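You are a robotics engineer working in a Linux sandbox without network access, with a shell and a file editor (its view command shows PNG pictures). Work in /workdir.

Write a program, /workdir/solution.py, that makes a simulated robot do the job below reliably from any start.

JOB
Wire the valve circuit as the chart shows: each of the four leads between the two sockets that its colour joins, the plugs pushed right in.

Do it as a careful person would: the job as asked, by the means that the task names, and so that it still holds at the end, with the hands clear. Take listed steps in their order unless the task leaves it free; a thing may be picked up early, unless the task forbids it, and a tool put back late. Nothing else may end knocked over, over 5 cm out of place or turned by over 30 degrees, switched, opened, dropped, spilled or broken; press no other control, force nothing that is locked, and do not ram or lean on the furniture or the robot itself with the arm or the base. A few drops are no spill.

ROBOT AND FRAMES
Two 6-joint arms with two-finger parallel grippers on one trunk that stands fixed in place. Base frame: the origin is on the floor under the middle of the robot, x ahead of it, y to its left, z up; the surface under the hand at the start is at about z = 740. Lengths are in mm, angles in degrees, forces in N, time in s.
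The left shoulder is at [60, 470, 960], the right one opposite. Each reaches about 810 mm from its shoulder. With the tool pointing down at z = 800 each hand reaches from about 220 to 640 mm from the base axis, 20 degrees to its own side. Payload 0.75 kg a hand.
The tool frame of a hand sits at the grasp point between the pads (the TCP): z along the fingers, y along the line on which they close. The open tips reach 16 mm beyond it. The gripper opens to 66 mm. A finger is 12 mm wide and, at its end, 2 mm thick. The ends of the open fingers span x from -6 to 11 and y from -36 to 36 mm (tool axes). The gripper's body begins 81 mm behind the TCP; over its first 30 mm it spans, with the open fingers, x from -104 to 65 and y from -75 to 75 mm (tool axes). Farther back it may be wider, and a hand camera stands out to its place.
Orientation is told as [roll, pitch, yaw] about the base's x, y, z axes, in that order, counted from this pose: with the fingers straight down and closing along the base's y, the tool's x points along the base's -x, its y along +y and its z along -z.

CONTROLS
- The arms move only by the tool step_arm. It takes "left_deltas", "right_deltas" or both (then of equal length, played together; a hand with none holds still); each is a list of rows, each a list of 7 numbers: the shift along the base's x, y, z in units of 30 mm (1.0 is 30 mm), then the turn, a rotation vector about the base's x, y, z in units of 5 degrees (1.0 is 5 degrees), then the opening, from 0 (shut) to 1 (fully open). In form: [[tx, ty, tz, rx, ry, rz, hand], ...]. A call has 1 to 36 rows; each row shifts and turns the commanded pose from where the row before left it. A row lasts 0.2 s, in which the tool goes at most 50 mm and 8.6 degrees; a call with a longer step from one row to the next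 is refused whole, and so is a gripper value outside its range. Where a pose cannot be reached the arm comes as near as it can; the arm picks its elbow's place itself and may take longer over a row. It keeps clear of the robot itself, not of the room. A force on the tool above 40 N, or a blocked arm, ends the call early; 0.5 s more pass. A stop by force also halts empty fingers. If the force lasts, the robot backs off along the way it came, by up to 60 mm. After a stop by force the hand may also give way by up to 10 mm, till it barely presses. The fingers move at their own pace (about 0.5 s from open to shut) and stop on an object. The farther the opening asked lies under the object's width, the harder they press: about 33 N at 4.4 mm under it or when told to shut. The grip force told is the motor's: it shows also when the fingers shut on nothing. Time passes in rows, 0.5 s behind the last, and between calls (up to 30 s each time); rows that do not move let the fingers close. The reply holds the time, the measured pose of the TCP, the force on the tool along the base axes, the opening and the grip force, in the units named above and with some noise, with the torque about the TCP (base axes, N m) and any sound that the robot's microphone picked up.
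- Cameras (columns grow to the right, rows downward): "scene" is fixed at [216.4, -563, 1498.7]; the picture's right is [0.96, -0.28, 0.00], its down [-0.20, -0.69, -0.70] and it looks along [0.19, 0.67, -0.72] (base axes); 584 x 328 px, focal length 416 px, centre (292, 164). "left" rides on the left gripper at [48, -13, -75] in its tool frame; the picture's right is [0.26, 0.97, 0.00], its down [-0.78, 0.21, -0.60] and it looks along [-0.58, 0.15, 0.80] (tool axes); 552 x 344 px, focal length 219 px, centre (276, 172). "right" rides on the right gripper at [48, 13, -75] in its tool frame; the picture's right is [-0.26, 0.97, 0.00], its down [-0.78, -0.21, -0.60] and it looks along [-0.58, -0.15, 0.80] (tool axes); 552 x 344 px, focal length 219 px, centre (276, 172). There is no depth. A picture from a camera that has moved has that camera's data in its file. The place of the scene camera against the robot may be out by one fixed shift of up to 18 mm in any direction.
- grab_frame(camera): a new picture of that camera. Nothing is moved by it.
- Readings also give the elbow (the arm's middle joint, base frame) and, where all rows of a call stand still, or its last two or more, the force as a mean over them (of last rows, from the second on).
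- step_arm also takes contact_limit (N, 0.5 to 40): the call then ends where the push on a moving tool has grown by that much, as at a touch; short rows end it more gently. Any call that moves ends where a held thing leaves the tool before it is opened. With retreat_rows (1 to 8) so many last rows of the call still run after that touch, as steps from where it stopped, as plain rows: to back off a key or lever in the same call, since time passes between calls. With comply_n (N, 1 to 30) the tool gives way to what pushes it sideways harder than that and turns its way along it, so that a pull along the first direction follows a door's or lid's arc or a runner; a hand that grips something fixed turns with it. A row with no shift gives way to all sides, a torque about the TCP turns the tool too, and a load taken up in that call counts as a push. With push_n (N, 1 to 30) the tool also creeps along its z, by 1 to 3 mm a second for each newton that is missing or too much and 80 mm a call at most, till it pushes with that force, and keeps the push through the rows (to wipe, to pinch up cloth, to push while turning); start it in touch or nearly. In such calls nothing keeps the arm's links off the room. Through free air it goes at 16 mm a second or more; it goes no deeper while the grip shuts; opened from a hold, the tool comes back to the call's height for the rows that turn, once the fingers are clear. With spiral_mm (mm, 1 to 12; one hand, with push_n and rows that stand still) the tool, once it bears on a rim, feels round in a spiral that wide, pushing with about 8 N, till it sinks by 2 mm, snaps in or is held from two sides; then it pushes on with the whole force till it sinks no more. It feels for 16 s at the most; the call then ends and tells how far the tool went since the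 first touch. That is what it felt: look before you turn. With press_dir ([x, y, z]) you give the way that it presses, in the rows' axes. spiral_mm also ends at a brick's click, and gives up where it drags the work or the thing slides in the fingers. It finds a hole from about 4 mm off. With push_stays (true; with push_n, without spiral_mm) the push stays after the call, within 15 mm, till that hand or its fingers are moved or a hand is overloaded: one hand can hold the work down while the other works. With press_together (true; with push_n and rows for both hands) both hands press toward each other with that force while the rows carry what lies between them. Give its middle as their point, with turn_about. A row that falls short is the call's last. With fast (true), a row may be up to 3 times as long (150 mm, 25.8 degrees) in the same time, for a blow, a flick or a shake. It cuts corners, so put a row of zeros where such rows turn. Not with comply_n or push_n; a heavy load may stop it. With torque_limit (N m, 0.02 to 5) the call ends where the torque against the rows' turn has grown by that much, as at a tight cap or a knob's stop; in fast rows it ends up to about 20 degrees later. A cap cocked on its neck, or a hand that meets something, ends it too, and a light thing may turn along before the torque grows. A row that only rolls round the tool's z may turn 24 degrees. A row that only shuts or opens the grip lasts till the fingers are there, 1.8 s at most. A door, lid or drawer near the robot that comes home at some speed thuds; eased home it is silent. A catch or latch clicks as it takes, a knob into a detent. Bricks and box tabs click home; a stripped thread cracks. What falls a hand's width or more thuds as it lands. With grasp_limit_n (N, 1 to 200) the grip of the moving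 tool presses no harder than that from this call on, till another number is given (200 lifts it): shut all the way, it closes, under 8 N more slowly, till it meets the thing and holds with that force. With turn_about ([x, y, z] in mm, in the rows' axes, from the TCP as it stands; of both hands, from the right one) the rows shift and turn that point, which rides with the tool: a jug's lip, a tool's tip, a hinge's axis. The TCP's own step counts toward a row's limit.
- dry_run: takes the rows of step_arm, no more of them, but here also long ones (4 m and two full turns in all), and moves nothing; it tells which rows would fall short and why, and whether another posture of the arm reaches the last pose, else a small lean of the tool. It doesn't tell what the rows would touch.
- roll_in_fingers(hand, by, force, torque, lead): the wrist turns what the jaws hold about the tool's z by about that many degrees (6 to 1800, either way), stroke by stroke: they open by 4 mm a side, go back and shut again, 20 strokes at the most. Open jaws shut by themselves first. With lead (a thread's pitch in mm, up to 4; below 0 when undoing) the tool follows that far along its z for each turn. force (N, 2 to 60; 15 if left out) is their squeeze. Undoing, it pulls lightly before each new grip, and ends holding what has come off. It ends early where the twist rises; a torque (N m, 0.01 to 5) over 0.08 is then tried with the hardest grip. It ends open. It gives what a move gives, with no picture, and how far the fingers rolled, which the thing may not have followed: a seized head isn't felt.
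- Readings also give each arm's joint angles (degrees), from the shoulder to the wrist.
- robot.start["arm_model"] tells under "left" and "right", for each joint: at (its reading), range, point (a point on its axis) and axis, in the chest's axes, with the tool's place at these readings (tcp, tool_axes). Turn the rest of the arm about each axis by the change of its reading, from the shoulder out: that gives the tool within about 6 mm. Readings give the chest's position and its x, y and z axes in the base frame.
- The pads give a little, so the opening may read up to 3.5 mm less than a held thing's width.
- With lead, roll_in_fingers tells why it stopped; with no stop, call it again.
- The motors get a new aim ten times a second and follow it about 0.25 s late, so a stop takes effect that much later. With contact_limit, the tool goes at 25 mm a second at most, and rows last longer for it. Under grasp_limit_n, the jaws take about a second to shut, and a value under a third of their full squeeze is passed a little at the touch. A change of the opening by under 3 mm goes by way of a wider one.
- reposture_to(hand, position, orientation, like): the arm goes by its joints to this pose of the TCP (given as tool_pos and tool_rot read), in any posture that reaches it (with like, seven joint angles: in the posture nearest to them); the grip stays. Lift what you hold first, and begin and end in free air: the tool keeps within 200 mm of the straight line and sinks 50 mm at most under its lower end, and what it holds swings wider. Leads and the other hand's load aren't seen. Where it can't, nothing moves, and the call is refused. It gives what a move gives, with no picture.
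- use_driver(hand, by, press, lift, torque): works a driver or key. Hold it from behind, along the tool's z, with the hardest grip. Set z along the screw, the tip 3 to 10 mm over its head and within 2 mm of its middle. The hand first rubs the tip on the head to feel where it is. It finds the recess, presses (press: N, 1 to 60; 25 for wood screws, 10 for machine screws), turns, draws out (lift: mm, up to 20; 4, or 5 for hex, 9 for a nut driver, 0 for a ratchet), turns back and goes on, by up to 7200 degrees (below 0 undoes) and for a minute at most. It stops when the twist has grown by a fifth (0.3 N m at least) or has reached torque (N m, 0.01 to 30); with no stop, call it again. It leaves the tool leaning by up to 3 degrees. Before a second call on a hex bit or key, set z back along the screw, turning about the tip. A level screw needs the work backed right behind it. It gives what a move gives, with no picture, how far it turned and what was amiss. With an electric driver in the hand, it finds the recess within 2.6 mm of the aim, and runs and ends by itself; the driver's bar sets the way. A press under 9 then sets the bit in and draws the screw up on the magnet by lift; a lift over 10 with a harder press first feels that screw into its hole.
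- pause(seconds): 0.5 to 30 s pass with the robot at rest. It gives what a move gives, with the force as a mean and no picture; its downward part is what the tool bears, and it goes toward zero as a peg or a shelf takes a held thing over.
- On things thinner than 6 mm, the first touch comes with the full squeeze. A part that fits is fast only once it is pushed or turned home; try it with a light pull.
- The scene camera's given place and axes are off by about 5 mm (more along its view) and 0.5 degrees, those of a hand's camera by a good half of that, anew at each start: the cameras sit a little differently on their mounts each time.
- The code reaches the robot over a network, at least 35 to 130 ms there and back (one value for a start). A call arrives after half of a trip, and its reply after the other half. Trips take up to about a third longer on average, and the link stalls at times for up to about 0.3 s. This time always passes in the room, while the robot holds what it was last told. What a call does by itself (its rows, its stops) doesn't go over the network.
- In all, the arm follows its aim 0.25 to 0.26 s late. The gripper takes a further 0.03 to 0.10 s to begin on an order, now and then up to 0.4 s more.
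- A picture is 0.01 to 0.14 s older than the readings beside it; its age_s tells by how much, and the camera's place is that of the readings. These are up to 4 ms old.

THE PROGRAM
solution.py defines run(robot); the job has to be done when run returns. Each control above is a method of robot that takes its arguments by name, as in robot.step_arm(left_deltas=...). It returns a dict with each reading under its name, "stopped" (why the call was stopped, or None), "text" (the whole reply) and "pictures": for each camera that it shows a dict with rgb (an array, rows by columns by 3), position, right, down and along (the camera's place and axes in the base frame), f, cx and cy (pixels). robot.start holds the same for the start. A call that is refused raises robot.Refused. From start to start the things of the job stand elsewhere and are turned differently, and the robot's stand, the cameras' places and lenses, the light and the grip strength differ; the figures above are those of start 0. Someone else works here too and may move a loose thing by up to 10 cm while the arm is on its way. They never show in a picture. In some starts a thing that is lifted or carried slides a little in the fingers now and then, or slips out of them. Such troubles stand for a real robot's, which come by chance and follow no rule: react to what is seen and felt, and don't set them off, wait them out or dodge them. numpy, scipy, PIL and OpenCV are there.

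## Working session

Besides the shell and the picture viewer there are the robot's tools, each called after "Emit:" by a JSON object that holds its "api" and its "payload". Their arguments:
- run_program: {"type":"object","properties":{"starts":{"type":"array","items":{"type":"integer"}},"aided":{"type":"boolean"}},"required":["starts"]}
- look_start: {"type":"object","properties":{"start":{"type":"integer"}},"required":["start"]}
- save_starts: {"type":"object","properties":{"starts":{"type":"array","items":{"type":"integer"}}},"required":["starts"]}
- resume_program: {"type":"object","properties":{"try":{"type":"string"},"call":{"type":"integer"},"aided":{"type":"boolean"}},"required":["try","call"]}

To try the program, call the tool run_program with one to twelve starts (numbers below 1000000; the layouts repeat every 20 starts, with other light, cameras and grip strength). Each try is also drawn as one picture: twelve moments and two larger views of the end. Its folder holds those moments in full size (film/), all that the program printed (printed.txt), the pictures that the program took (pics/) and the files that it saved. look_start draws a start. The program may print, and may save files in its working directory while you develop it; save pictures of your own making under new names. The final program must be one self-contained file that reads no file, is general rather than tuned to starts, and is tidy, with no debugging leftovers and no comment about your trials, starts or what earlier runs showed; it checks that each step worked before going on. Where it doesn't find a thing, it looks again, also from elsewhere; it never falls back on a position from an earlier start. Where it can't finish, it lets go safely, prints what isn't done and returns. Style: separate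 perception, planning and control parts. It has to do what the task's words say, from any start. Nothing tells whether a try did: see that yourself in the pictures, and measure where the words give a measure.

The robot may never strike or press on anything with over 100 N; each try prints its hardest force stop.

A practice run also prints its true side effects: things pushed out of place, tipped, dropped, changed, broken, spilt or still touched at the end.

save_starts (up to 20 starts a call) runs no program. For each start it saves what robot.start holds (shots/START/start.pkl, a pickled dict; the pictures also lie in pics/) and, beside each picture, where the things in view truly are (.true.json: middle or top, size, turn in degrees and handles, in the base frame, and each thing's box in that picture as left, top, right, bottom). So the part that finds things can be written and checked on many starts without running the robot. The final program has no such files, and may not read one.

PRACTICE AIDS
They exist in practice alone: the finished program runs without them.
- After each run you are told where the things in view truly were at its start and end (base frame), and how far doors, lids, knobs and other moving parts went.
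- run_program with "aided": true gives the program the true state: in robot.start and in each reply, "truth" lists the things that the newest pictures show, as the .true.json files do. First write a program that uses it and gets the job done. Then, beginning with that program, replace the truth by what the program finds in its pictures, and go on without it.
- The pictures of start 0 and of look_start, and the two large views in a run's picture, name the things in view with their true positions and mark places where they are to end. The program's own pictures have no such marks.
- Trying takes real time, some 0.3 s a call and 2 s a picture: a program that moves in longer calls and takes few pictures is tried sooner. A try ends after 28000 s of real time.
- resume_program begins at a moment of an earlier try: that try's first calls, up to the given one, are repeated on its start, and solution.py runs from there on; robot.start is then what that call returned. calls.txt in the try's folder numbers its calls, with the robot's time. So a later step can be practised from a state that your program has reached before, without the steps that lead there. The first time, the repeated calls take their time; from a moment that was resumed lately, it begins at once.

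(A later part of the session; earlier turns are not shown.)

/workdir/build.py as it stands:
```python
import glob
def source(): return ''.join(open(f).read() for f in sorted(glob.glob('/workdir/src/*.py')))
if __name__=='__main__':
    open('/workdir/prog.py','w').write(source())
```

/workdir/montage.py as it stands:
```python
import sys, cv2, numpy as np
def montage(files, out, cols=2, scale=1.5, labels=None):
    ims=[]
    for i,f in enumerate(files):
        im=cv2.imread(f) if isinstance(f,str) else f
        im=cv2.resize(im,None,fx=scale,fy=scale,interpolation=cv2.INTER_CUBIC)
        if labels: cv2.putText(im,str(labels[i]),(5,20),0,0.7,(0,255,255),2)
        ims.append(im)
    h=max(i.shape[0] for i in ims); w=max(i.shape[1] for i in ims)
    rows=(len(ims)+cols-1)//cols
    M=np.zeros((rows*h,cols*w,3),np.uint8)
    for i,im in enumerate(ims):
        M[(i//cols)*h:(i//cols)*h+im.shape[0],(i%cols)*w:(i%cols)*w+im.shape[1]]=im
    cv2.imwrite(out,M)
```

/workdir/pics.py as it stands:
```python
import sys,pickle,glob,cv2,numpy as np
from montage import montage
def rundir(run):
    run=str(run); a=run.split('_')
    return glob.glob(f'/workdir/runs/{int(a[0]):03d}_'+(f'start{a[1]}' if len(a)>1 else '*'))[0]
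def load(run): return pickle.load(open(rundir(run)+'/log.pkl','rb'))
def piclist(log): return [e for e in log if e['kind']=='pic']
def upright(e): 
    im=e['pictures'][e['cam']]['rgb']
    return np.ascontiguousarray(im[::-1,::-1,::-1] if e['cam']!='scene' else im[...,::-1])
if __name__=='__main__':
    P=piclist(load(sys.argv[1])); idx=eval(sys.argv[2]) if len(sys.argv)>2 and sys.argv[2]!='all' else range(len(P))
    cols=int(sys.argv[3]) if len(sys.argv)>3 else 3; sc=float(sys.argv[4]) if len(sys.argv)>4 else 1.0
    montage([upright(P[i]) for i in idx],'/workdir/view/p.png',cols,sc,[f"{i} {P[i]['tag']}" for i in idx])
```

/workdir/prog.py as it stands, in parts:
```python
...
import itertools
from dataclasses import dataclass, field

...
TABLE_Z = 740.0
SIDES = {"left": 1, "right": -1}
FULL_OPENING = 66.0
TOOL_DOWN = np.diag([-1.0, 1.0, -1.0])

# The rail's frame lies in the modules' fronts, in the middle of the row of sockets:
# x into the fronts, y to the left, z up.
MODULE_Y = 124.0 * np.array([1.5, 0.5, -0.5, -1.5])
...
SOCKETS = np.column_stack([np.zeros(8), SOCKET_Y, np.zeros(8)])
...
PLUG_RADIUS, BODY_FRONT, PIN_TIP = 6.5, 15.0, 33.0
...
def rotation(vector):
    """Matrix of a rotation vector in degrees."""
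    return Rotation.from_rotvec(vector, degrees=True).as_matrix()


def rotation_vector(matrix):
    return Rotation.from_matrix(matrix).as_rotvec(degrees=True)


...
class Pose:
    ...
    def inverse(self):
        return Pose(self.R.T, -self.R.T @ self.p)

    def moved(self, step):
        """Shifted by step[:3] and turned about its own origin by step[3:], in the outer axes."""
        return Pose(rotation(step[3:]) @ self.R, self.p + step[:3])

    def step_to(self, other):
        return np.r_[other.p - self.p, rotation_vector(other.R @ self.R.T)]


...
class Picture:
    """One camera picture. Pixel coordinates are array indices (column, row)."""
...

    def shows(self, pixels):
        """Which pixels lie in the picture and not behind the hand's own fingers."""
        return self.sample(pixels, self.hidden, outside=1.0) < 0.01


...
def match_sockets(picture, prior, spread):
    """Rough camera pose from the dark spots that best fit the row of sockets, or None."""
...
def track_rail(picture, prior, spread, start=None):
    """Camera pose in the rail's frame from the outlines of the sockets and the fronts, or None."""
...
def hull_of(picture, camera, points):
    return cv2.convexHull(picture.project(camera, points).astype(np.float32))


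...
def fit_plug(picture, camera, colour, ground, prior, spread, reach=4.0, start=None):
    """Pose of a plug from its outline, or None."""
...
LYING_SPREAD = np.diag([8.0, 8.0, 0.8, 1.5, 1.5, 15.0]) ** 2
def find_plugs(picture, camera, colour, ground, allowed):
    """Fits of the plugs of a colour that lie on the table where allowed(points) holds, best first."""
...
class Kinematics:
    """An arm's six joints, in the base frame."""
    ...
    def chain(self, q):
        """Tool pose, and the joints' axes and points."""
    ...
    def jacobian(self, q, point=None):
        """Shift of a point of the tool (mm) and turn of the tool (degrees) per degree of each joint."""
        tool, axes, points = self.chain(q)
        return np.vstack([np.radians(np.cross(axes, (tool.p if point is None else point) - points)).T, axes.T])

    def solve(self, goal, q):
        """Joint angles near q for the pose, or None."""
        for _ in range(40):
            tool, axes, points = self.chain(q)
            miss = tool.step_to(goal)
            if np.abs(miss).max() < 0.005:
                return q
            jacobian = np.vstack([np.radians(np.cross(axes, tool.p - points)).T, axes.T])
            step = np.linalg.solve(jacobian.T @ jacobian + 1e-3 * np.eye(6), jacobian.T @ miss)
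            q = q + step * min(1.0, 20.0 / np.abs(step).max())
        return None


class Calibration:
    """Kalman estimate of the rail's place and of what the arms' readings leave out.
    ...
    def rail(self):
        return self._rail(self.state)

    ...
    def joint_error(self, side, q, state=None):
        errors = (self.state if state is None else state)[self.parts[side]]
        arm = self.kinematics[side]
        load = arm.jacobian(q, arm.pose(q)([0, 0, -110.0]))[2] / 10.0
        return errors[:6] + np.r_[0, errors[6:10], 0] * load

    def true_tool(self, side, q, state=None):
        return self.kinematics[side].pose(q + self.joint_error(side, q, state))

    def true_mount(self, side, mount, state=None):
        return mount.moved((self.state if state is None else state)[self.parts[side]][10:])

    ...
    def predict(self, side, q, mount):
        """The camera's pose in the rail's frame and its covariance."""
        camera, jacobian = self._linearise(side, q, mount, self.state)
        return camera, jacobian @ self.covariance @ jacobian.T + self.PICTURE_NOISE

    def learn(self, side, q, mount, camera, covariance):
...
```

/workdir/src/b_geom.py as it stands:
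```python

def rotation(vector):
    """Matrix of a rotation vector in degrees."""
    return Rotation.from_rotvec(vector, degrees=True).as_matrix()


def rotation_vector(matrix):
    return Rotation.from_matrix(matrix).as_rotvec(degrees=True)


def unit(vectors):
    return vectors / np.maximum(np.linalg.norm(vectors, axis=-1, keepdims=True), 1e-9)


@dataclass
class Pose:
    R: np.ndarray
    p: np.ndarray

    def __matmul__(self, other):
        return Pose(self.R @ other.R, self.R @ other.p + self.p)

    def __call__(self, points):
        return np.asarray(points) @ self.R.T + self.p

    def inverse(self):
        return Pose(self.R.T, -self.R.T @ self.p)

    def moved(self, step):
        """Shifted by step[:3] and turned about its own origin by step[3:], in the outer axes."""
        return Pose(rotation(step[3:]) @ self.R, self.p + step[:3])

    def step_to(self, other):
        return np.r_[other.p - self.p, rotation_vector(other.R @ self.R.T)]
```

View /workdir/view/p.png

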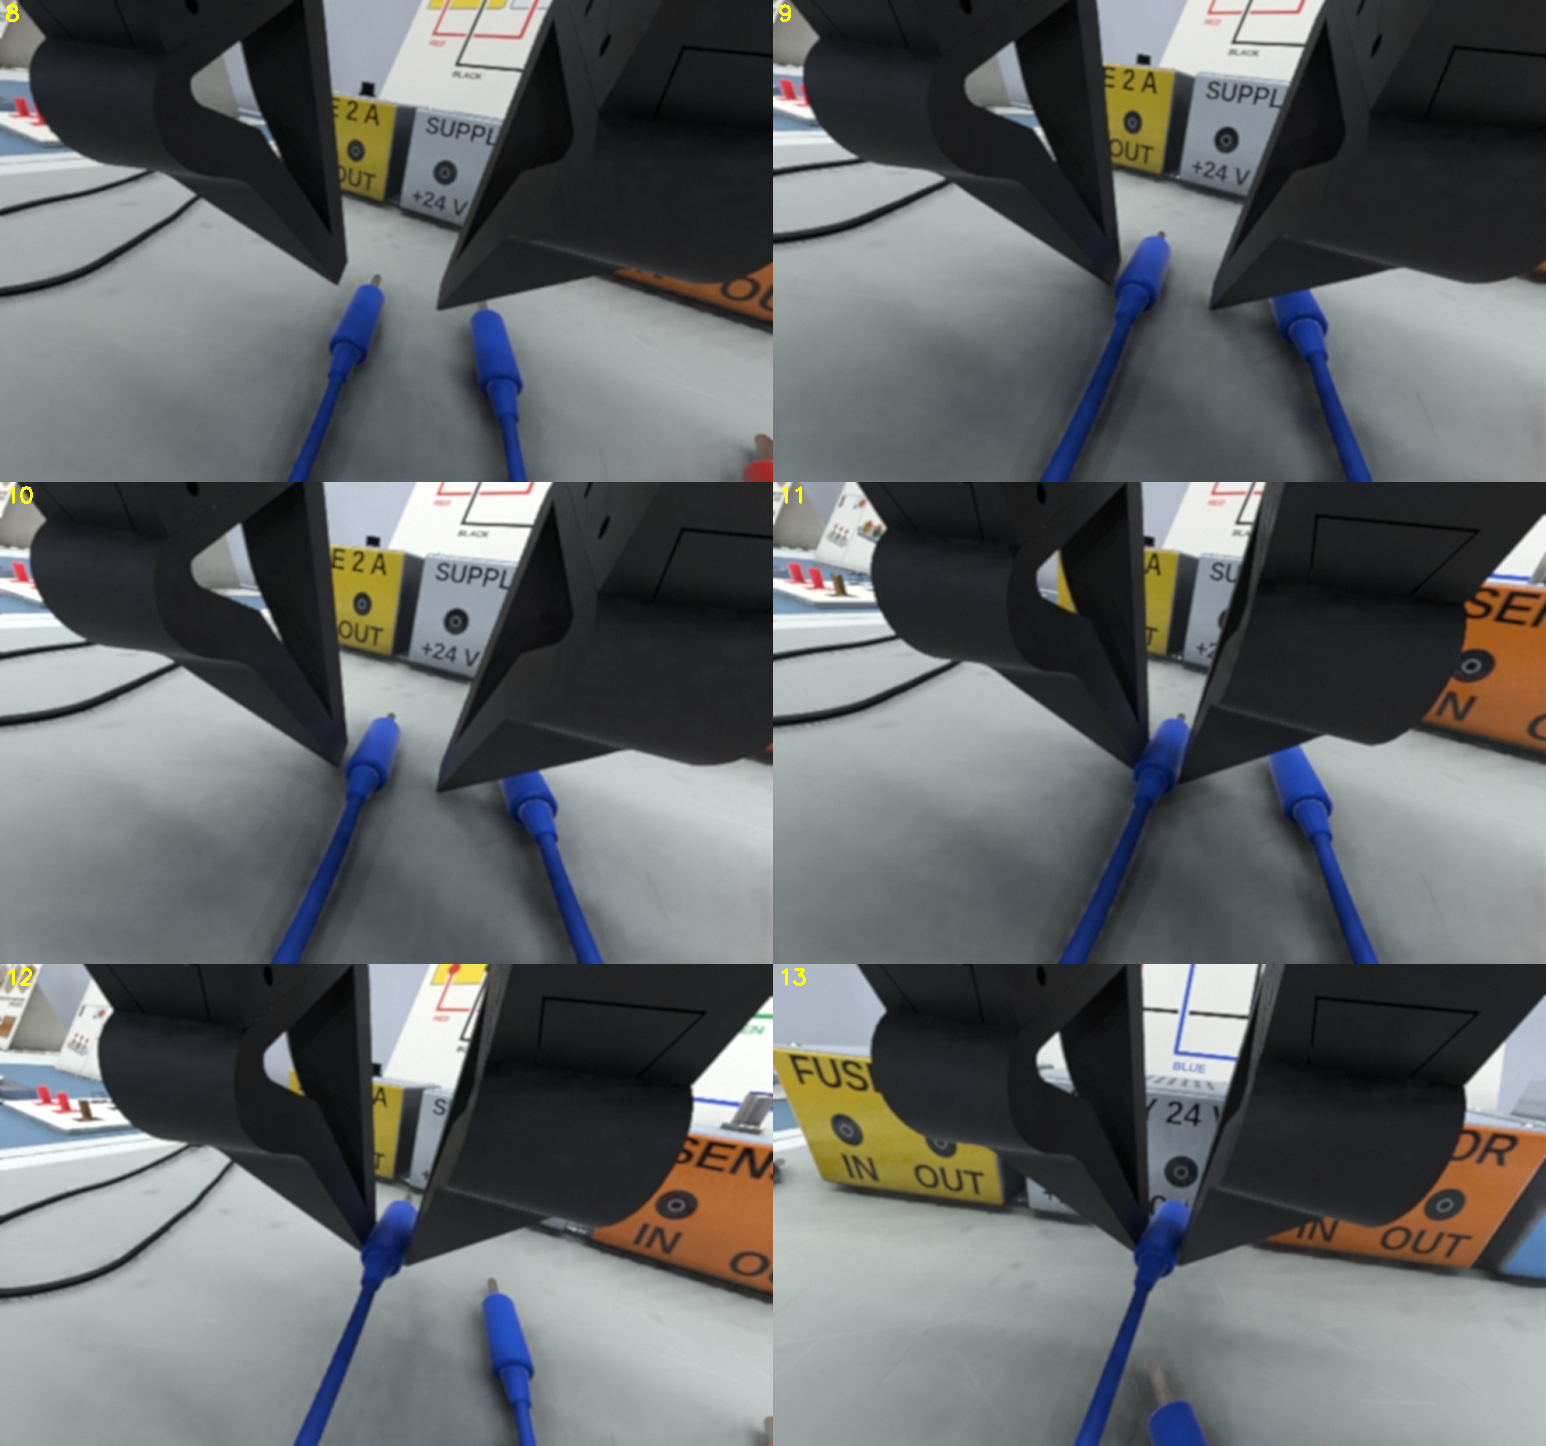

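```bash
cd /workdir && python3 - <<'E'
import re
p='src/a_head.py'; s=open(p).read()
s=s.replace('''TOOL_DOWN = np.diag([-1.0, 1.0, -1.0])
''','''TOOL_DOWN = np.diag([-1.0, 1.0, -1.0])
# Sections through a finger, in the tool's frame: z, least x, greatest x, thickness outward from the pad.
FINGER = ((16.0, -6.0, 5.5, 2.0), (-29.6, -9.2, 12.3, 27.6), (-39.6, -10.0, 21.0, 30.6), (-81.0, -13.5, 8.0, 24.0))
''')
s=s.replace("from dataclasses import dataclass, field","from dataclasses import dataclass")
open(p,'w').write(s)
p='src/b_geom.py'; s=open(p).read()
s+='''

def tool_rotation(roll, pitch, yaw):
    return Rotation.from_euler("xyz", [roll, pitch, yaw], degrees=True).as_matrix() @ TOOL_DOWN


def finger_sections(opening):
    """Corners of the two fingers' sections in the tool's frame: (finger, section, corner, xyz)."""
    return np.array([[[(x, side * (opening / 2 + y), z) for x in (x0, x1) for y in (0.0, thick)]
                      for z, x0, x1, thick in FINGER] for side in (1, -1)])
'''
open(p,'w').write(s)
p='src/c_vis.py'; s=open(p).read()
s=s.replace('''    def shows(self, pixels):''','''    def hide_fingers(self, mount, opening):
        """Mark the dark pixels where the fingers should be; mount is the camera in the tool's frame."""
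        shape = np.zeros(self.hidden.shape, np.uint8)
        for finger in finger_sections(opening):
            for near, far in zip(finger, finger[1:]):
                cv2.fillConvexPoly(shape, np.round(hull_of(self, mount, np.vstack([near, far]))).astype(np.int32), 1)
        shape = cv2.dilate(shape, cv2.getStructuringElement(cv2.MORPH_ELLIPSE, (25, 25)))
        dark = (self.rgb.max(axis=2) < 95) & (np.ptp(self.rgb, axis=2) < 30)
        self.hidden = cv2.morphologyEx(shape * dark, cv2.MORPH_OPEN, np.ones((5, 5))).astype(np.float32)

    def shows(self, pixels):''')
open(p,'w').write(s)
E
cat > src/g_arm.py <<'E'


# ======================================================================================
# Control
# ======================================================================================

@dataclass
class View:
    picture: Picture
    camera: Pose       # in the base frame
    tool: Pose         # in the base frame
    rail: RailFit      # None where the picture does not show the rail


class Arm:
    """Moves one hand to true poses and looks through its camera.

    A joint rests within SLACK of its aim less its droop, on the side that it came from.
    """
    SLACK = np.array([0.23, 0.8, 0.55, 0.1, 0.15, 0.35])
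    DROOP = np.array([0.0, 1.5, 0.5, 2.0, 2.0, 0.0])

    def __init__(self, robot, side, calibration):
        self.robot, self.side, self.calibration = robot, side, calibration
        self.kinematics = calibration.kinematics[side]
        self.q = self.kinematics.zero
        self._read(robot.start)
        self.mount = self.kinematics.pose(self.q).inverse() @ Picture(robot.start["pictures"][side]).read_pose
        self.aim = self.q + self._droop(self.q)
        self.grip = self.opening

    def _read(self, reply):
        self.reply = reply
        self.opening = reply[f"{self.side}_opening"]
        self.force = np.array(reply.get(f"{self.side}_mean force", reply[f"{self.side}_wrist_force"]))
        self.q = np.array(reply[f"{self.side}_joint angles"])[self.kinematics.joints]
        self._refine(Pose(tool_rotation(*reply[f"{self.side}_tool_rot"]), np.array(reply[f"{self.side}_tool_pos"])))

    def _refine(self, read_tool):
        q = self.kinematics.solve(read_tool, self.q)
        self.q = self.q if q is None else q

    def _droop(self, q):
        return self.DROOP * self.kinematics.load(q)

    @property
    def tool(self):
        return self.calibration.true_tool(self.side, self.q)

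    def joints_for(self, goal, near=None):
        """The joints' readings with the tool truly at the goal."""
        q = self.kinematics.solve(goal, self.q if near is None else near)
        if q is None:
            raise OutOfReach(f"the {self.side} arm does not reach {np.round(goal.p)}")
        return q - self.calibration.joint_error(self.side, q)

    def _run(self, aims, opening, rest, stride, **options):
        """Play straight lines through the aims (joint angles); True if nothing stopped them."""
        self.grip = self.grip if opening is None else opening
        grip = [min(1.0, self.grip / FULL_OPENING)]
        rows, aim, expected = [], self.aim, self.q
        for target in aims:
            pose = self.kinematics.pose(aim)
            step = pose.step_to(self.kinematics.pose(target))
            count = max(1, int(np.ceil(max(np.linalg.norm(step[:3]) / stride, np.linalg.norm(step[3:]) / 7.5))))
            rows += [list(step / count / np.repeat([30.0, 5.0], 3)) + grip] * count
            for k in range(1, count + 1):
                solved = self.kinematics.solve(pose.moved(step * k / count), aim)
                aim = aim if solved is None else solved
                middle = aim - self._droop(aim)
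                expected = np.clip(expected, middle - self.SLACK, middle + self.SLACK)
        rows += [[0.0] * 6 + grip] * rest
        for first in range(0, len(rows), 36):
            self._read(self.robot.step_arm(**{f"{self.side}_deltas": rows[first:first + 36]}, **options))
            if self.reply["stopped"]:
                self.aim = self.q + self._droop(self.q)
                return False
        self.aim, self.miss = aim, self.q - expected
        return True

    def go(self, *goals, opening=None, onward=None, rest=1, stride=30.0):
        """Through free air to the last goal. With onward, every joint arrives ready to go on that way."""
        path = [self.q]
        for goal in goals:
            path.append(self.joints_for(goal, path[-1]))
        before, end = path[-2:]
        aims = [q + self._droop(q) for q in path[1:]]
        if onward is None:
            last = np.linalg.solve(self.kinematics.jacobian(end), self.kinematics.pose(before).step_to(goals[-1])
                                   if len(goals) > 1 else self.tool.step_to(goals[-1]))
            aims[-1] = aims[-1] + self.SLACK * np.clip(last / 0.1, -1, 1)
        else:
            way = np.sign(np.linalg.solve(self.kinematics.jacobian(end), np.r_[onward, 0, 0, 0]))
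            ready = aims[-1] + self.SLACK * way
            back = np.where((end - before) * way < 0.05, aims[-1] - (1.2 * self.SLACK + 0.1) * way, ready)
            aims[-1:] = [back, back, ready]
        if not self._run(aims, opening, rest, stride):
            return False
        self.aim = self.aim + self.miss
        return True

    def shift(self, offset, opening=None, rest=0, stride=30.0, **options):
        """Move the aim by an offset, whatever the tool touches."""
        pose = self.kinematics.pose(self.aim)
        target = self.kinematics.solve(Pose(pose.R, pose.p + offset), self.aim)
        if target is None:
            raise OutOfReach(f"the {self.side} arm does not reach {np.round(pose.p + offset)}")
        return self._run([target], opening, rest, stride, **options)

    def look(self):
        """A picture with the camera's true pose; a rail in it refines the calibration."""
        picture = Picture(self.robot.grab_frame(camera=self.side)["pictures"][self.side])
        self._refine(picture.read_pose @ self.mount.inverse())
        calibration = self.calibration
        mount = calibration.true_mount(self.side, self.mount)
        picture.hide_fingers(mount, self.opening)
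        prior, spread = calibration.predict(self.side, self.q, self.mount)
        rough = match_sockets(picture, prior, spread) if np.diag(spread)[:3].max() > 3.0 ** 2 else prior
        fit = track_rail(picture, prior, spread, rough) if rough else None
        if fit:
            calibration.learn(self.side, self.q, self.mount, fit.measured, fit.covariance)
        camera = calibration.rail @ (fit.camera if fit else prior)
        return View(picture, camera, camera @ calibration.true_mount(self.side, self.mount).inverse(), fit)


class OutOfReach(Exception):
    pass
E
python3 - <<'E'
p='/workdir/src/e_model.py'; s=open(p).read()
s=s.replace('''    def solve(self, goal, q):''','''    def load(self, q):
        """The lever on each joint of a weight in the hand, in a measure of about 1 at the shoulder."""
        tool, axes, points = self.chain(q)
        return np.radians(np.cross(axes, tool([0, 0, -110.0]) - points))[:, 2] / 10.0

    def solve(self, goal, q):''')
s=s.replace('''        arm = self.kinematics[side]
        load = arm.jacobian(q, arm.pose(q)([0, 0, -110.0]))[2] / 10.0
        return errors[:6] + np.r_[0, errors[6:10], 0] * load''','''        return errors[:6] + np.r_[0, errors[6:10], 0] * self.kinematics[side].load(q)''')
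open(p,'w').write(s)
E
cat > rec.py <<'E'
"""dev wrapper: records all calls and replies"""
import pickle,numpy as np,time
np.set_printoptions(precision=1,suppress=True,linewidth=220)
class Rec:
    def __init__(s,robot):
        s.r=robot; s.start=robot.start; s.Refused=robot.Refused; s.log=[dict(robot.start,kind='start')]; s.st=dict(robot.start); s.tag=''; s.n=0
    def __getattr__(s,name):
        f=getattr(s.r,name)
        def call(**kw):
            out=f(**kw); s.n+=1
            if name=='grab_frame':
                e=dict(s.st,kind='pic',cam=kw['camera'],tag=s.tag,n=s.n); e.update(pictures=out['pictures'],truth=out.get('truth')); s.log.append(e)
            else:
                s.log.append(dict(out,kind='move',name=name,args=kw,tag=s.tag,n=s.n))
                if name!='dry_run': s.st.update(out)
            return out
        return call
    def note(s,**kw): s.log[-1].update(kw)
    def save(s): pickle.dump(s.log,open('log.pkl','wb'))
E
cat > solution.py <<'E'
import sys; sys.path.insert(0,'/workdir')
from prog import *
from rec import Rec
import traceback
def P(p,a): return Pose(tool_rotation(*a),np.array(p,float))
def run(robot):
    r=Rec(robot)
    try: main(r)
    except Exception: traceback.print_exc(file=sys.stdout)
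    r.save()
def main(r):
    chest=Pose(np.transpose(r.start['chest axes']),np.array(r.start['chest position']))
    cal=Calibration({k:Kinematics(r.start['arm_model'][k],chest) for k in SIDES})
    A={k:Arm(r,k,cal) for k in SIDES}; a=A['left']
    def go(g,tag,**kw):
        a.go(g,**kw); print(tag,'err',g.step_to(a.tool),'miss',np.round(a.miss*10),'F',a.force,a.reply['stopped'] or '')
    def truth(c,p):
        t=min([t for t in r.log[-1]['truth'] if t['name']==c+' plug'],key=lambda t:np.linalg.norm(t['centre']-p)); return t['centre'],t['yaw'],t['tilt']
    A['right'].go(P([280,-380,1000],[0,0,0]))
    go(P([300,100,880],[0,-45,0]),'s1'); v=a.look()
    ground=np.median(v.picture.rgb[:60].reshape(-1,3),0)
    go(P([400,60,860],[0,-50,0]),'s2'); v2=a.look()
    go(P([360,100,820],[0,-20,0]),'s3'); v=a.look()
    ok=lambda p:(p[:,0]>220)&(p[:,0]<cal.rail.p[0]-10)
    f=max(find_plugs(v.picture,v.camera,'blue',ground,ok)[:2],key=lambda f:f.pose.p[1]); plug=f.pose; print(plug.p,truth('blue',plug.p))
    pitch=-15
    def grasp(plug,up):
        yaw=np.degrees(np.arctan2(plug.R[1,0],plug.R[0,0])); R=tool_rotation(0,pitch,yaw)
        p=plug.p-2*plug.R[:,0]-R[:,2]*10; tips=finger_sections(30)[:,0].reshape(-1,3)@R.T
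        p[2]=TABLE_Z-tips[:,2].min()+up; return Pose(R,p)
    for up in (40,20,20):
        go(grasp(plug,up),'hover',opening=30,onward=[0,0,-1]); v=a.look()
        f=fit_plug(v.picture,v.camera,'blue',ground,plug,LYING_SPREAD,8); plug=f.pose; print('  plug',plug.p,f.outline,f.ends,'cam-vs-model',a.tool.step_to(v.tool),'in tool',v.tool.inverse()(plug.p))
    g=grasp(plug,0)
    a.shift(np.array([0,0,-35.]),contact_limit=5,stride=10); print('touch',g.step_to(a.tool),a.force,a.reply['stopped'])
    v=a.look(); f=fit_plug(v.picture,v.camera,'blue',ground,plug,LYING_SPREAD,4); print('  plug',f.pose.p,'in tool',v.tool.inverse()(f.pose.p))
    a.shift(np.zeros(3),opening=0,rest=2); print('shut',a.opening,g.step_to(a.tool),a.force)
    v=a.look(); held=v.tool.inverse()@Pose(rotation([0,0,np.degrees(np.arctan2(g.R[1,1],g.R[0,1]))-90]),f.pose.p); held.p[1]=0
    print('held',held.p,rotation_vector(held.R@TOOL_DOWN))
    def refit(v,held):
        S=np.zeros((6,6)); S[:3,:3]=v.tool.R@np.diag([2,1.,1.])**2@v.tool.R.T; S[3:,3:]=v.tool.R@np.diag([1,3,1.5])**2@v.tool.R.T
        v.picture.hidden[:]=0
        f=fit_plug(v.picture,v.camera,'blue',ground,v.tool@held,S,5)
        if f is None: print('  no fit'); return held
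        h=v.tool.inverse()@f.pose; r.note(cam_pose=v.camera,plug_pose=f.pose); print('  in hand',held.step_to(h),round(f.outline,2),f.ends,'truth',truth('blue',f.pose.p),'est',f.pose([3.5,0,0])); return h
    refit(v,held)
    a.shift(np.array([-10,0,50.])); v=a.look(); refit(v,held)
    def at(gap,dy=0,dz=0): return cal.rail@Pose(np.eye(3),SOCKETS[2]+[-gap-PIN_TIP,dy,dz])@held.inverse()
    def tip(v=None): return cal.rail.inverse()(((v.tool if v else a.tool)@held)([PIN_TIP,0,0]))-SOCKETS[2]
    X=cal.rail.R[:,0]
    go(at(25),'front',onward=X); v=a.look(); refit(v,held); print('  tip',tip(v),tip(),v.rail and v.rail.edges)
    for i in range(3):
        go(at(6),'near',onward=X); v=a.look(); refit(v,held); print('  tip',tip(v),tip(),v.rail and v.rail.edges)
    for i in range(14):
        a.shift(3*X,rest=2); print('step',i,'tip',tip(),'F',a.force,a.reply['left_torque'],a.reply['stopped'] or '',[l for l in a.reply['text'].split('\n') if 'sound' in l])
        if i in (3,7,13): v=a.look(); refit(v,held); print('  tip',tip(v),tip(),v.rail and v.rail.edges)
        if a.force@X<-30: break
    a.shift(np.zeros(3),opening=30,rest=2); v=a.look(); refit(v,held)
    a.shift(np.array([-20,0,40.])); v=a.look(); print(truth('blue',cal.rail(SOCKETS[2])),cal.rail(SOCKETS[2]))
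E
python3 build.py && python3 -c "import prog"
```

```text
(no output)
```

Emit:
{"api": "run_program", "payload": {"starts": [0], "aided": true}}

```text
start 0: the program ran to its end; ended at 44 s after 48 calls; force stops 0; side effects: none; picture: runs/008_start0/film.png
truly, at the start (base frame, mm): red lead middle [374.0, -108.0, 744.0]; red plug middle [471.0, -23.0, 746.0], turned -56.0 degrees; red plug middle [495.0, -64.0, 746.0], turned -57.0 degrees; black lead middle [271.0, 211.0, 743.0]; black plug middle [398.0, 186.0, 746.0], turned -112.0 degrees; black plug middle [380.0, 142.0, 746.0], turned -112.0 degrees; green lead middle [300.0, -195.0, 743.0]; green plug middle [425.0, -170.0, 747.0], turned -95.0 degrees; green plug middle [428.0, -223.0, 746.0], turned -90.0 degrees; blue lead middle [347.0, 27.0, 743.0]; blue plug middle [464.0, 82.0, 746.0], turned -76.0 degrees; blue plug middle [476.0, 36.0, 746.0], turned -76.0 degrees; end cap middle [330.0, 427.0, 764.0], turned -20.0 degrees; small piston middle [447.0, 429.0, 755.0], turned -90.0 degrees; end cap middle [330.0, 485.0, 764.0], turned -55.0 degrees; cap stand middle [330.0, 485.0, 752.0], turned -90.0 degrees
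truly, at the end (base frame, mm): red lead middle [374.0, -108.0, 744.0]; red plug middle [471.0, -23.0, 746.0], turned -56.0 degrees; red plug middle [495.0, -64.0, 746.0], turned -57.0 degrees; black lead middle [271.0, 211.0, 743.0]; black plug middle [398.0, 186.0, 746.0], turned -112.0 degrees; black plug middle [380.0, 142.0, 746.0], turned -112.0 degrees; green lead middle [300.0, -195.0, 743.0]; green plug middle [425.0, -170.0, 747.0], turned -95.0 degrees; blue lead middle [368.0, 56.0, 751.0]; blue plug middle [508.0, 88.0, 780.0], turned -89.0 degrees; blue plug middle [476.0, 35.0, 747.0], turned -76.0 degrees; wiring chart middle [734.0, 11.0, 893.0], turned -85.0 degrees; end cap middle [330.0, 427.0, 764.0], turned -20.0 degrees; small parts tray middle [470.0, 475.0, 744.0], turned -90.0 degrees; end cap middle [330.0, 485.0, 764.0], turned -55.0 degrees; cap stand middle [330.0, 485.0, 752.0], turned -90.0 degrees
] in tool [-3.  -2.6 15.2]
shut 11.7 [-2.1  3.  -0.1 -0.   0.3 -0.4] [ 1.2 -1.1  0.6]
held [-3.2  0.  15.4] [ 0.  14.7 -0.4]
  no fit
  no fit
front err [-2.2  1.7 -1.6  0.4  0.3 -0.1] miss [ 0. -1.  4.  1.  1. -1.] F [-6.4  5.7  1. ] 
  in hand [-0.8  2.8 -0.8  0.2 -0.5  1.7] 0.31 13 truth ([464.0, 93.0, 782.0], -91.0, 90) est [461.8  93.9 776.9]
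  tip [-27.4   1.7  -2.4] [-27.2   2.   -2. ] 35
near err [-0.   1.3  1.1 -0.1 -0.1 -0. ] miss [-1. -4.  5. -0. -3. -0.] F [-5.9  5.6  1.2] 
  in hand [-0.8  2.5 -0.8  0.2 -0.6  1.9] 0.32 14 truth ([485.0, 92.0, 785.0], -91.0, 90) est [483.3  92.8 779.8]
  tip [-6.   1.2  0.8] [-5.8  1.4  1. ] 53
near err [-0.8 -2.1 -1.   0.  -0.1 -0.1] miss [ 2.  2. -3. -1.  0.  2.] F [-6.1  5.3  2.2] 
  in hand [-0.8  2.6 -0.7  0.2 -0.7  1.6] 0.36 17 truth ([484.0, 89.0, 783.0], -91.0, 90) est [482.6  89.7 777.8]
  tip [-6.7 -2.2 -1.2] [-6.6 -2.1 -0.9] 45
near err [ 0.4 -0.5 -0.5 -0.2  0.   0.1] miss [-0.  1. -1.  1. -1. -0.] F [-6.4  5.3  0.6] 
  in hand [-0.7  2.6 -0.8  0.2 -0.7  1.4] 0.32 16 truth ([485.0, 90.0, 783.0], -91.0, 90) est [483.6  90.9 778.3]
  tip [-5.6 -1.  -0.7] [-5.4 -0.8 -0.6] 49
step 0 tip [-2.5 -1.  -1. ] F [-6.2  5.8  1.2] [-0.04, -0.03, 0.05]  []
step 1 tip [ 0.9 -1.5 -1.2] F [-6.3  5.9  1.4] [-0.02, -0.08, 0.07]  []
step 2 tip [ 3.1 -1.4 -1.2] F [-6.4  5.9  1.2] [-0.05, -0.05, 0.04]  []
step 3 tip [ 5.2 -3.  -3. ] F [-7.5  7.   1. ] [-0.05, -0.03, 0.08]  []
  no fit
  tip [ 5.2 -2.9 -2.9] [ 5.3 -2.8 -2.7] 52
step 4 tip [ 7.7 -1.9 -3.9] F [-7.7  6.3  0.8] [-0.04, -0.01, 0.06]  []
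step 5 tip [ 9.2 -1.9 -4.2] F [-9.8  7.5  1.7] [-0.03, -0.07, 0.07]  []
step 6 tip [13.  -2.3 -4.1] F [-10.3   8.3   2.4] [-0.05, -0.04, 0.08]  []
step 7 tip [14.5 -2.1 -4.1] F [-12.1   9.5   3.3] [0.03, -0.12, 0.14]  []
  no fit
  tip [14.4 -1.7 -4. ] [14.9 -1.7 -4.1] 67
step 8 tip [15.6 -2.  -4.2] F [-13.9  10.4   3.7] [0.0, -0.14, 0.21]  []
step 9 tip [16.6 -2.4 -5.1] F [-16.5  12.1   4.7] [-0.04, -0.14, 0.22]  []
step 10 tip [17.1 -2.4 -6.1] F [-18.6  13.6   5.7] [-0.02, -0.18, 0.25]  []
step 11 tip [17.7 -2.4 -6.9] F [-22.   15.9   7.3] [-0.04, -0.17, 0.29]  []
step 12 tip [17.9 -2.4 -7.6] F [-25.1  17.6   8.7] [-0.03, -0.14, 0.35]  []
step 13 tip [18.  -2.8 -8.8] F [-28.2  20.1  10.8] [-0.01, -0.1, 0.37]  []
  in hand [ 2.   2.4  0.2 -0.3 -1.2 -2.4] 0.3 3 truth ([509.0, 88.0, 778.0], -89.0, 95) est [503.6  86.7 770.5]
  tip [17.9 -2.4 -8.5] [18.4 -2.4 -8.8] 67
  no fit
([508.0, 88.0, 780.0], -89.0, 91) [514.4  82.  778. ]
```

```bash
cd /workdir && head -22 runs/008_start0/printed.txt; python3 pics.py 8 "[5,6,7,8,12,13,14,15,16,17]" 3 1.1
```

```text
s1 err [ 1.3  1.7 -4.4  0.3  0.2  0.4] miss [-3.  6.  0. -0. -1.  3.] F [-0.3 -0.7  2.8] 
s2 err [ 0.9 -0.9  3.  -0.  -0.  -0.4] miss [-1. -3. -2.  2. -1. -7.] F [-3.1  4.9  1.6] 
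s3 err [ -6.1   5.6 -15.2   1.6   0.9   0.2] miss [ 3. -2.  9. -4. -3.  9.] F [ 2.8 -5.4 -3.5] 
[452.5  80.4 746.3] ([464.0, 82.0, 746.0], -76.0, 90)
hover err [-0.3 -3.4 -0.  -0.   0.   0.1] miss [ 2.  5. -9.  1.  5.  2.] F [ 0.7 -0.4  1.6] 
  plug [454.4  81.1 745.7] 0.6907216494845361 12 cam-vs-model [-0.   0.2  0.2  0.1 -0.   0.1] in tool [ 6.8  2.3 51.9]
hover err [-0.1 -2.  -0.5 -0.  -0.2  0.1] miss [ 2.  2. -4. -2.  0.  3.] F [ 0.7 -1.1  1.7] 
  plug [454.7  81.5 744.8] 0.6116504854368932 16 cam-vs-model [-0.1  0.1  0.2  0.  -0.   0. ] in tool [ 3.1  1.8 32.2]
hover err [ 0.1  1.4  0.2 -0.2  0.3 -0. ] miss [-2. -2.  3.  4. -2. -4.] F [ 1.4 -1.6  2.4] 
  plug [455.7  82.4 743.8] 0.6019417475728155 14 cam-vs-model [-0.1  0.1  0.3  0.  -0.   0. ] in tool [ 3.6 -0.7 33.5]
touch [-1.8  2.4 -0.2 -0.2  0.2 -0.4] [ 0.  -0.5  3. ] stopped in row 4 (left hand): the force on the tool changed by as much as was asked; the commanded pose now lies on the row's line, as far along as the tool got
  plug [457.   82.8 742.9] in tool [-3.  -2.6 15.2]
shut 11.7 [-2.1  3.  -0.1 -0.   0.3 -0.4] [ 1.2 -1.1  0.6]
held [-3.2  0.  15.4] [ 0.  14.7 -0.4]
  no fit
  no fit
front err [-2.2  1.7 -1.6  0.4  0.3 -0.1] miss [ 0. -1.  4.  1.  1. -1.] F [-6.4  5.7  1. ] 
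  in hand [-0.8  2.8 -0.8  0.2 -0.5  1.7] 0.31 13 truth ([464.0, 93.0, 782.0], -91.0, 90) est [461.8  93.9 776.9]
  tip [-27.4   1.7  -2.4] [-27.2   2.   -2. ] 35
near err [-0.   1.3  1.1 -0.1 -0.1 -0. ] miss [-1. -4.  5. -0. -3. -0.] F [-5.9  5.6  1.2] 
  in hand [-0.8  2.5 -0.8  0.2 -0.6  1.9] 0.32 14 truth ([485.0, 92.0, 785.0], -91.0, 90) est [483.3  92.8 779.8]
  tip [-6.   1.2  0.8] [-5.8  1.4  1. ] 53
```

View /workdir/view/p.png

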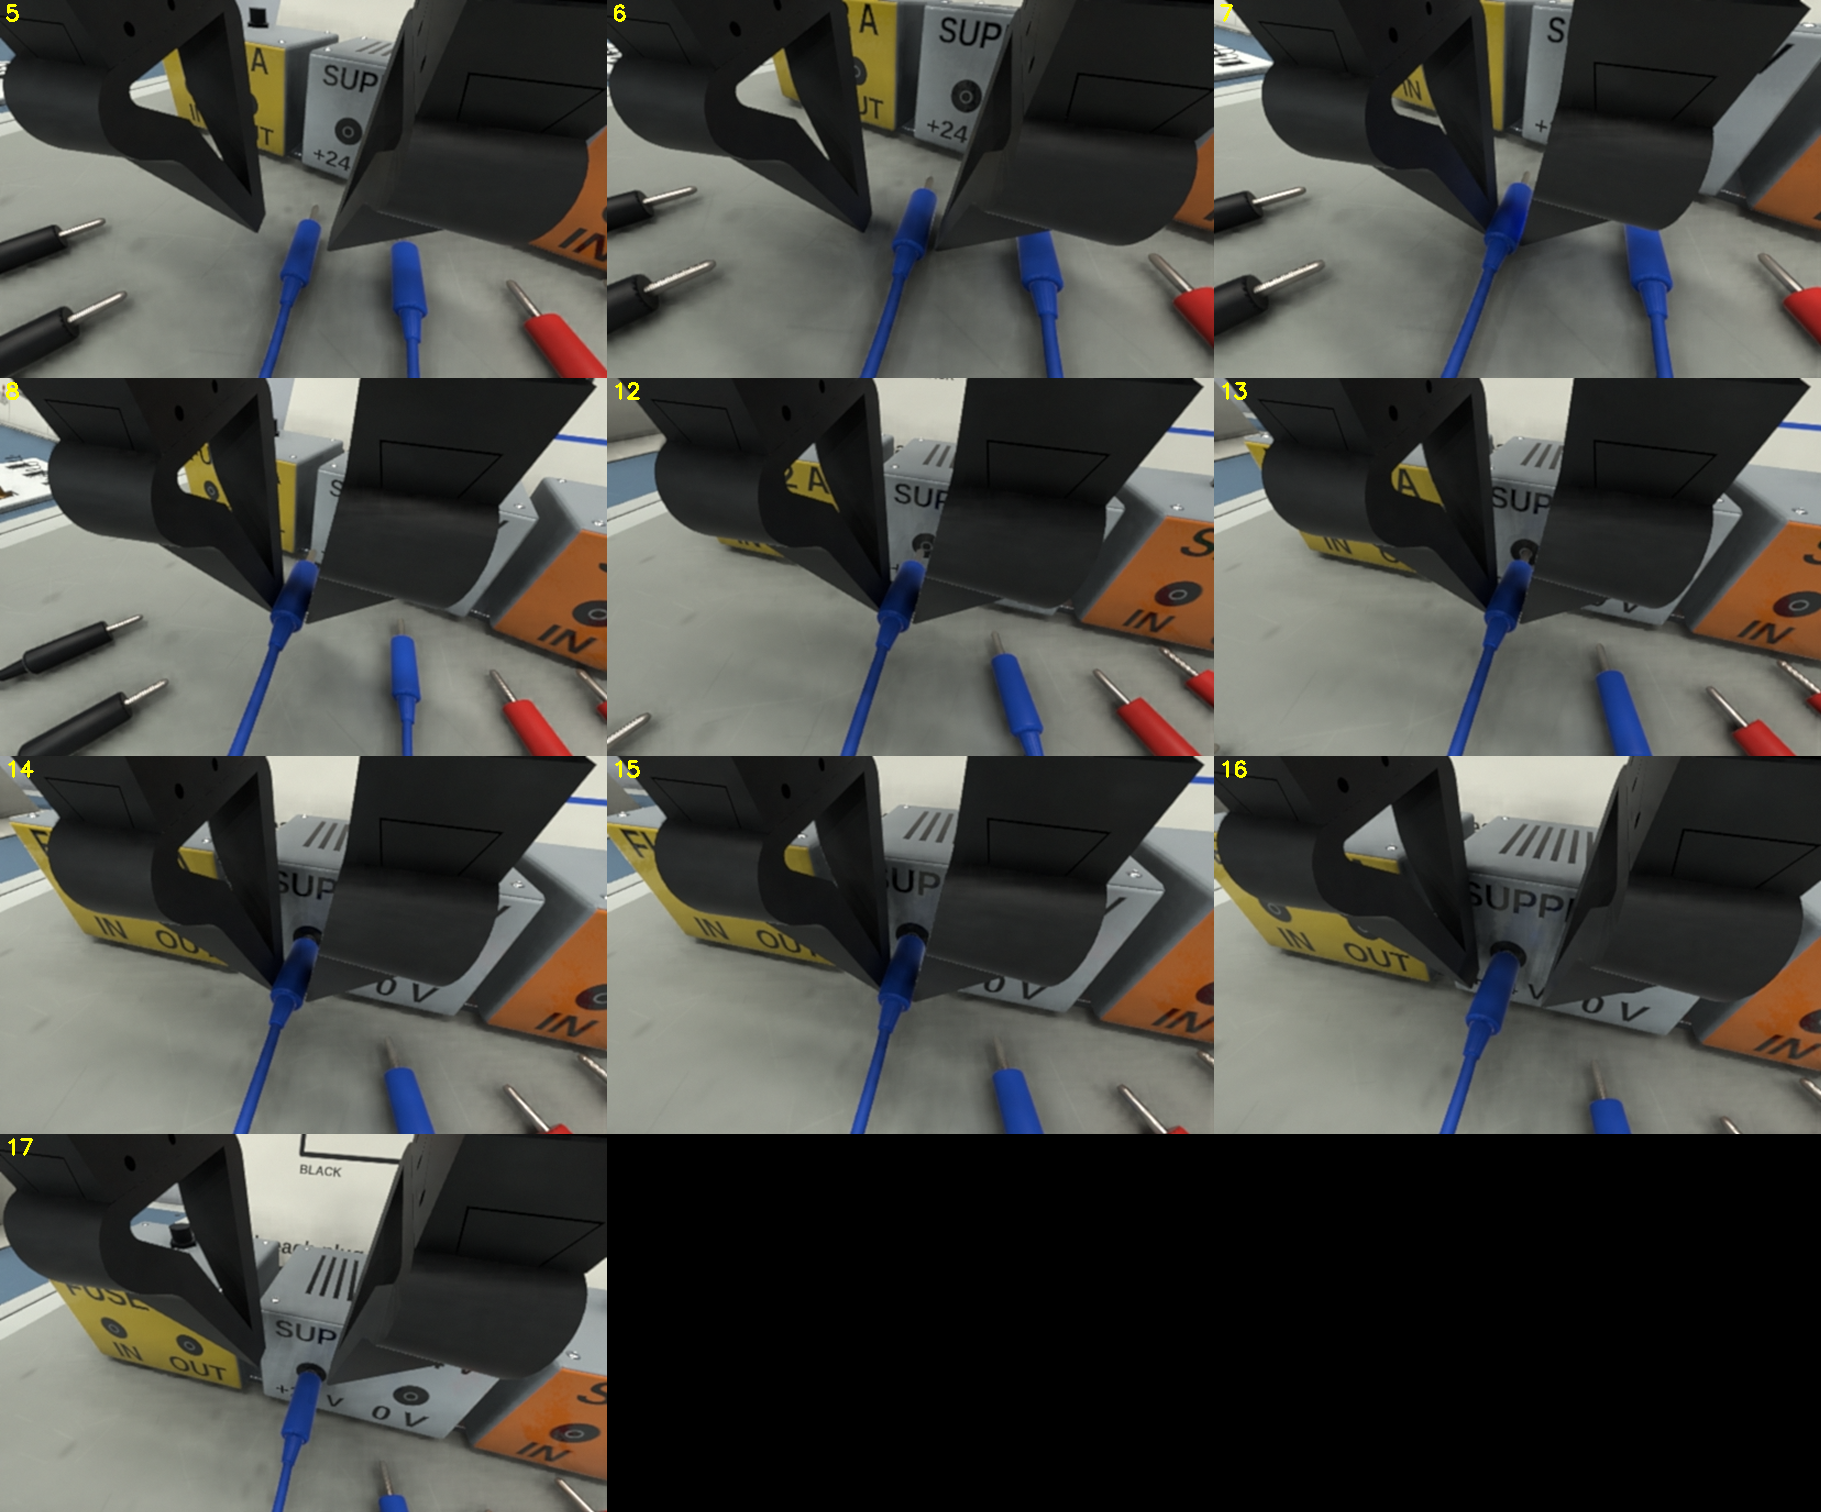

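```bash
cd /workdir && cat > t_z.py <<'E'
from pics import *
P=piclist(load(8)); Q=piclist(load('7_0'))
def crop(e,x,y,w=70,h=70,s=6):
    im=upright(e); im=cv2.copyMakeBorder(im,100,100,100,100,0)[y+100-h//2:y+100+h//2,x+100-w//2:x+100+w//2]
    return cv2.resize(cv2.convertScaleAbs(im,alpha=1.4),None,fx=s,fy=s,interpolation=cv2.INTER_CUBIC)
ims=[crop(P[6],280,205,110,110,4),crop(P[7],270,205,110,110,4),crop(P[8],62,250,110,110,4),crop(P[16],262,205,110,110,4),crop(P[17],272,250,110,110,4),crop(P[12],272,190,110,110,4),crop(P[12],490,300,110,110,4),crop(Q[19],490,285,110,110,4)]
montage(ims,'view/z.png',4,1.0)
E
python3 t_z.py
```

```text
(no output)
```

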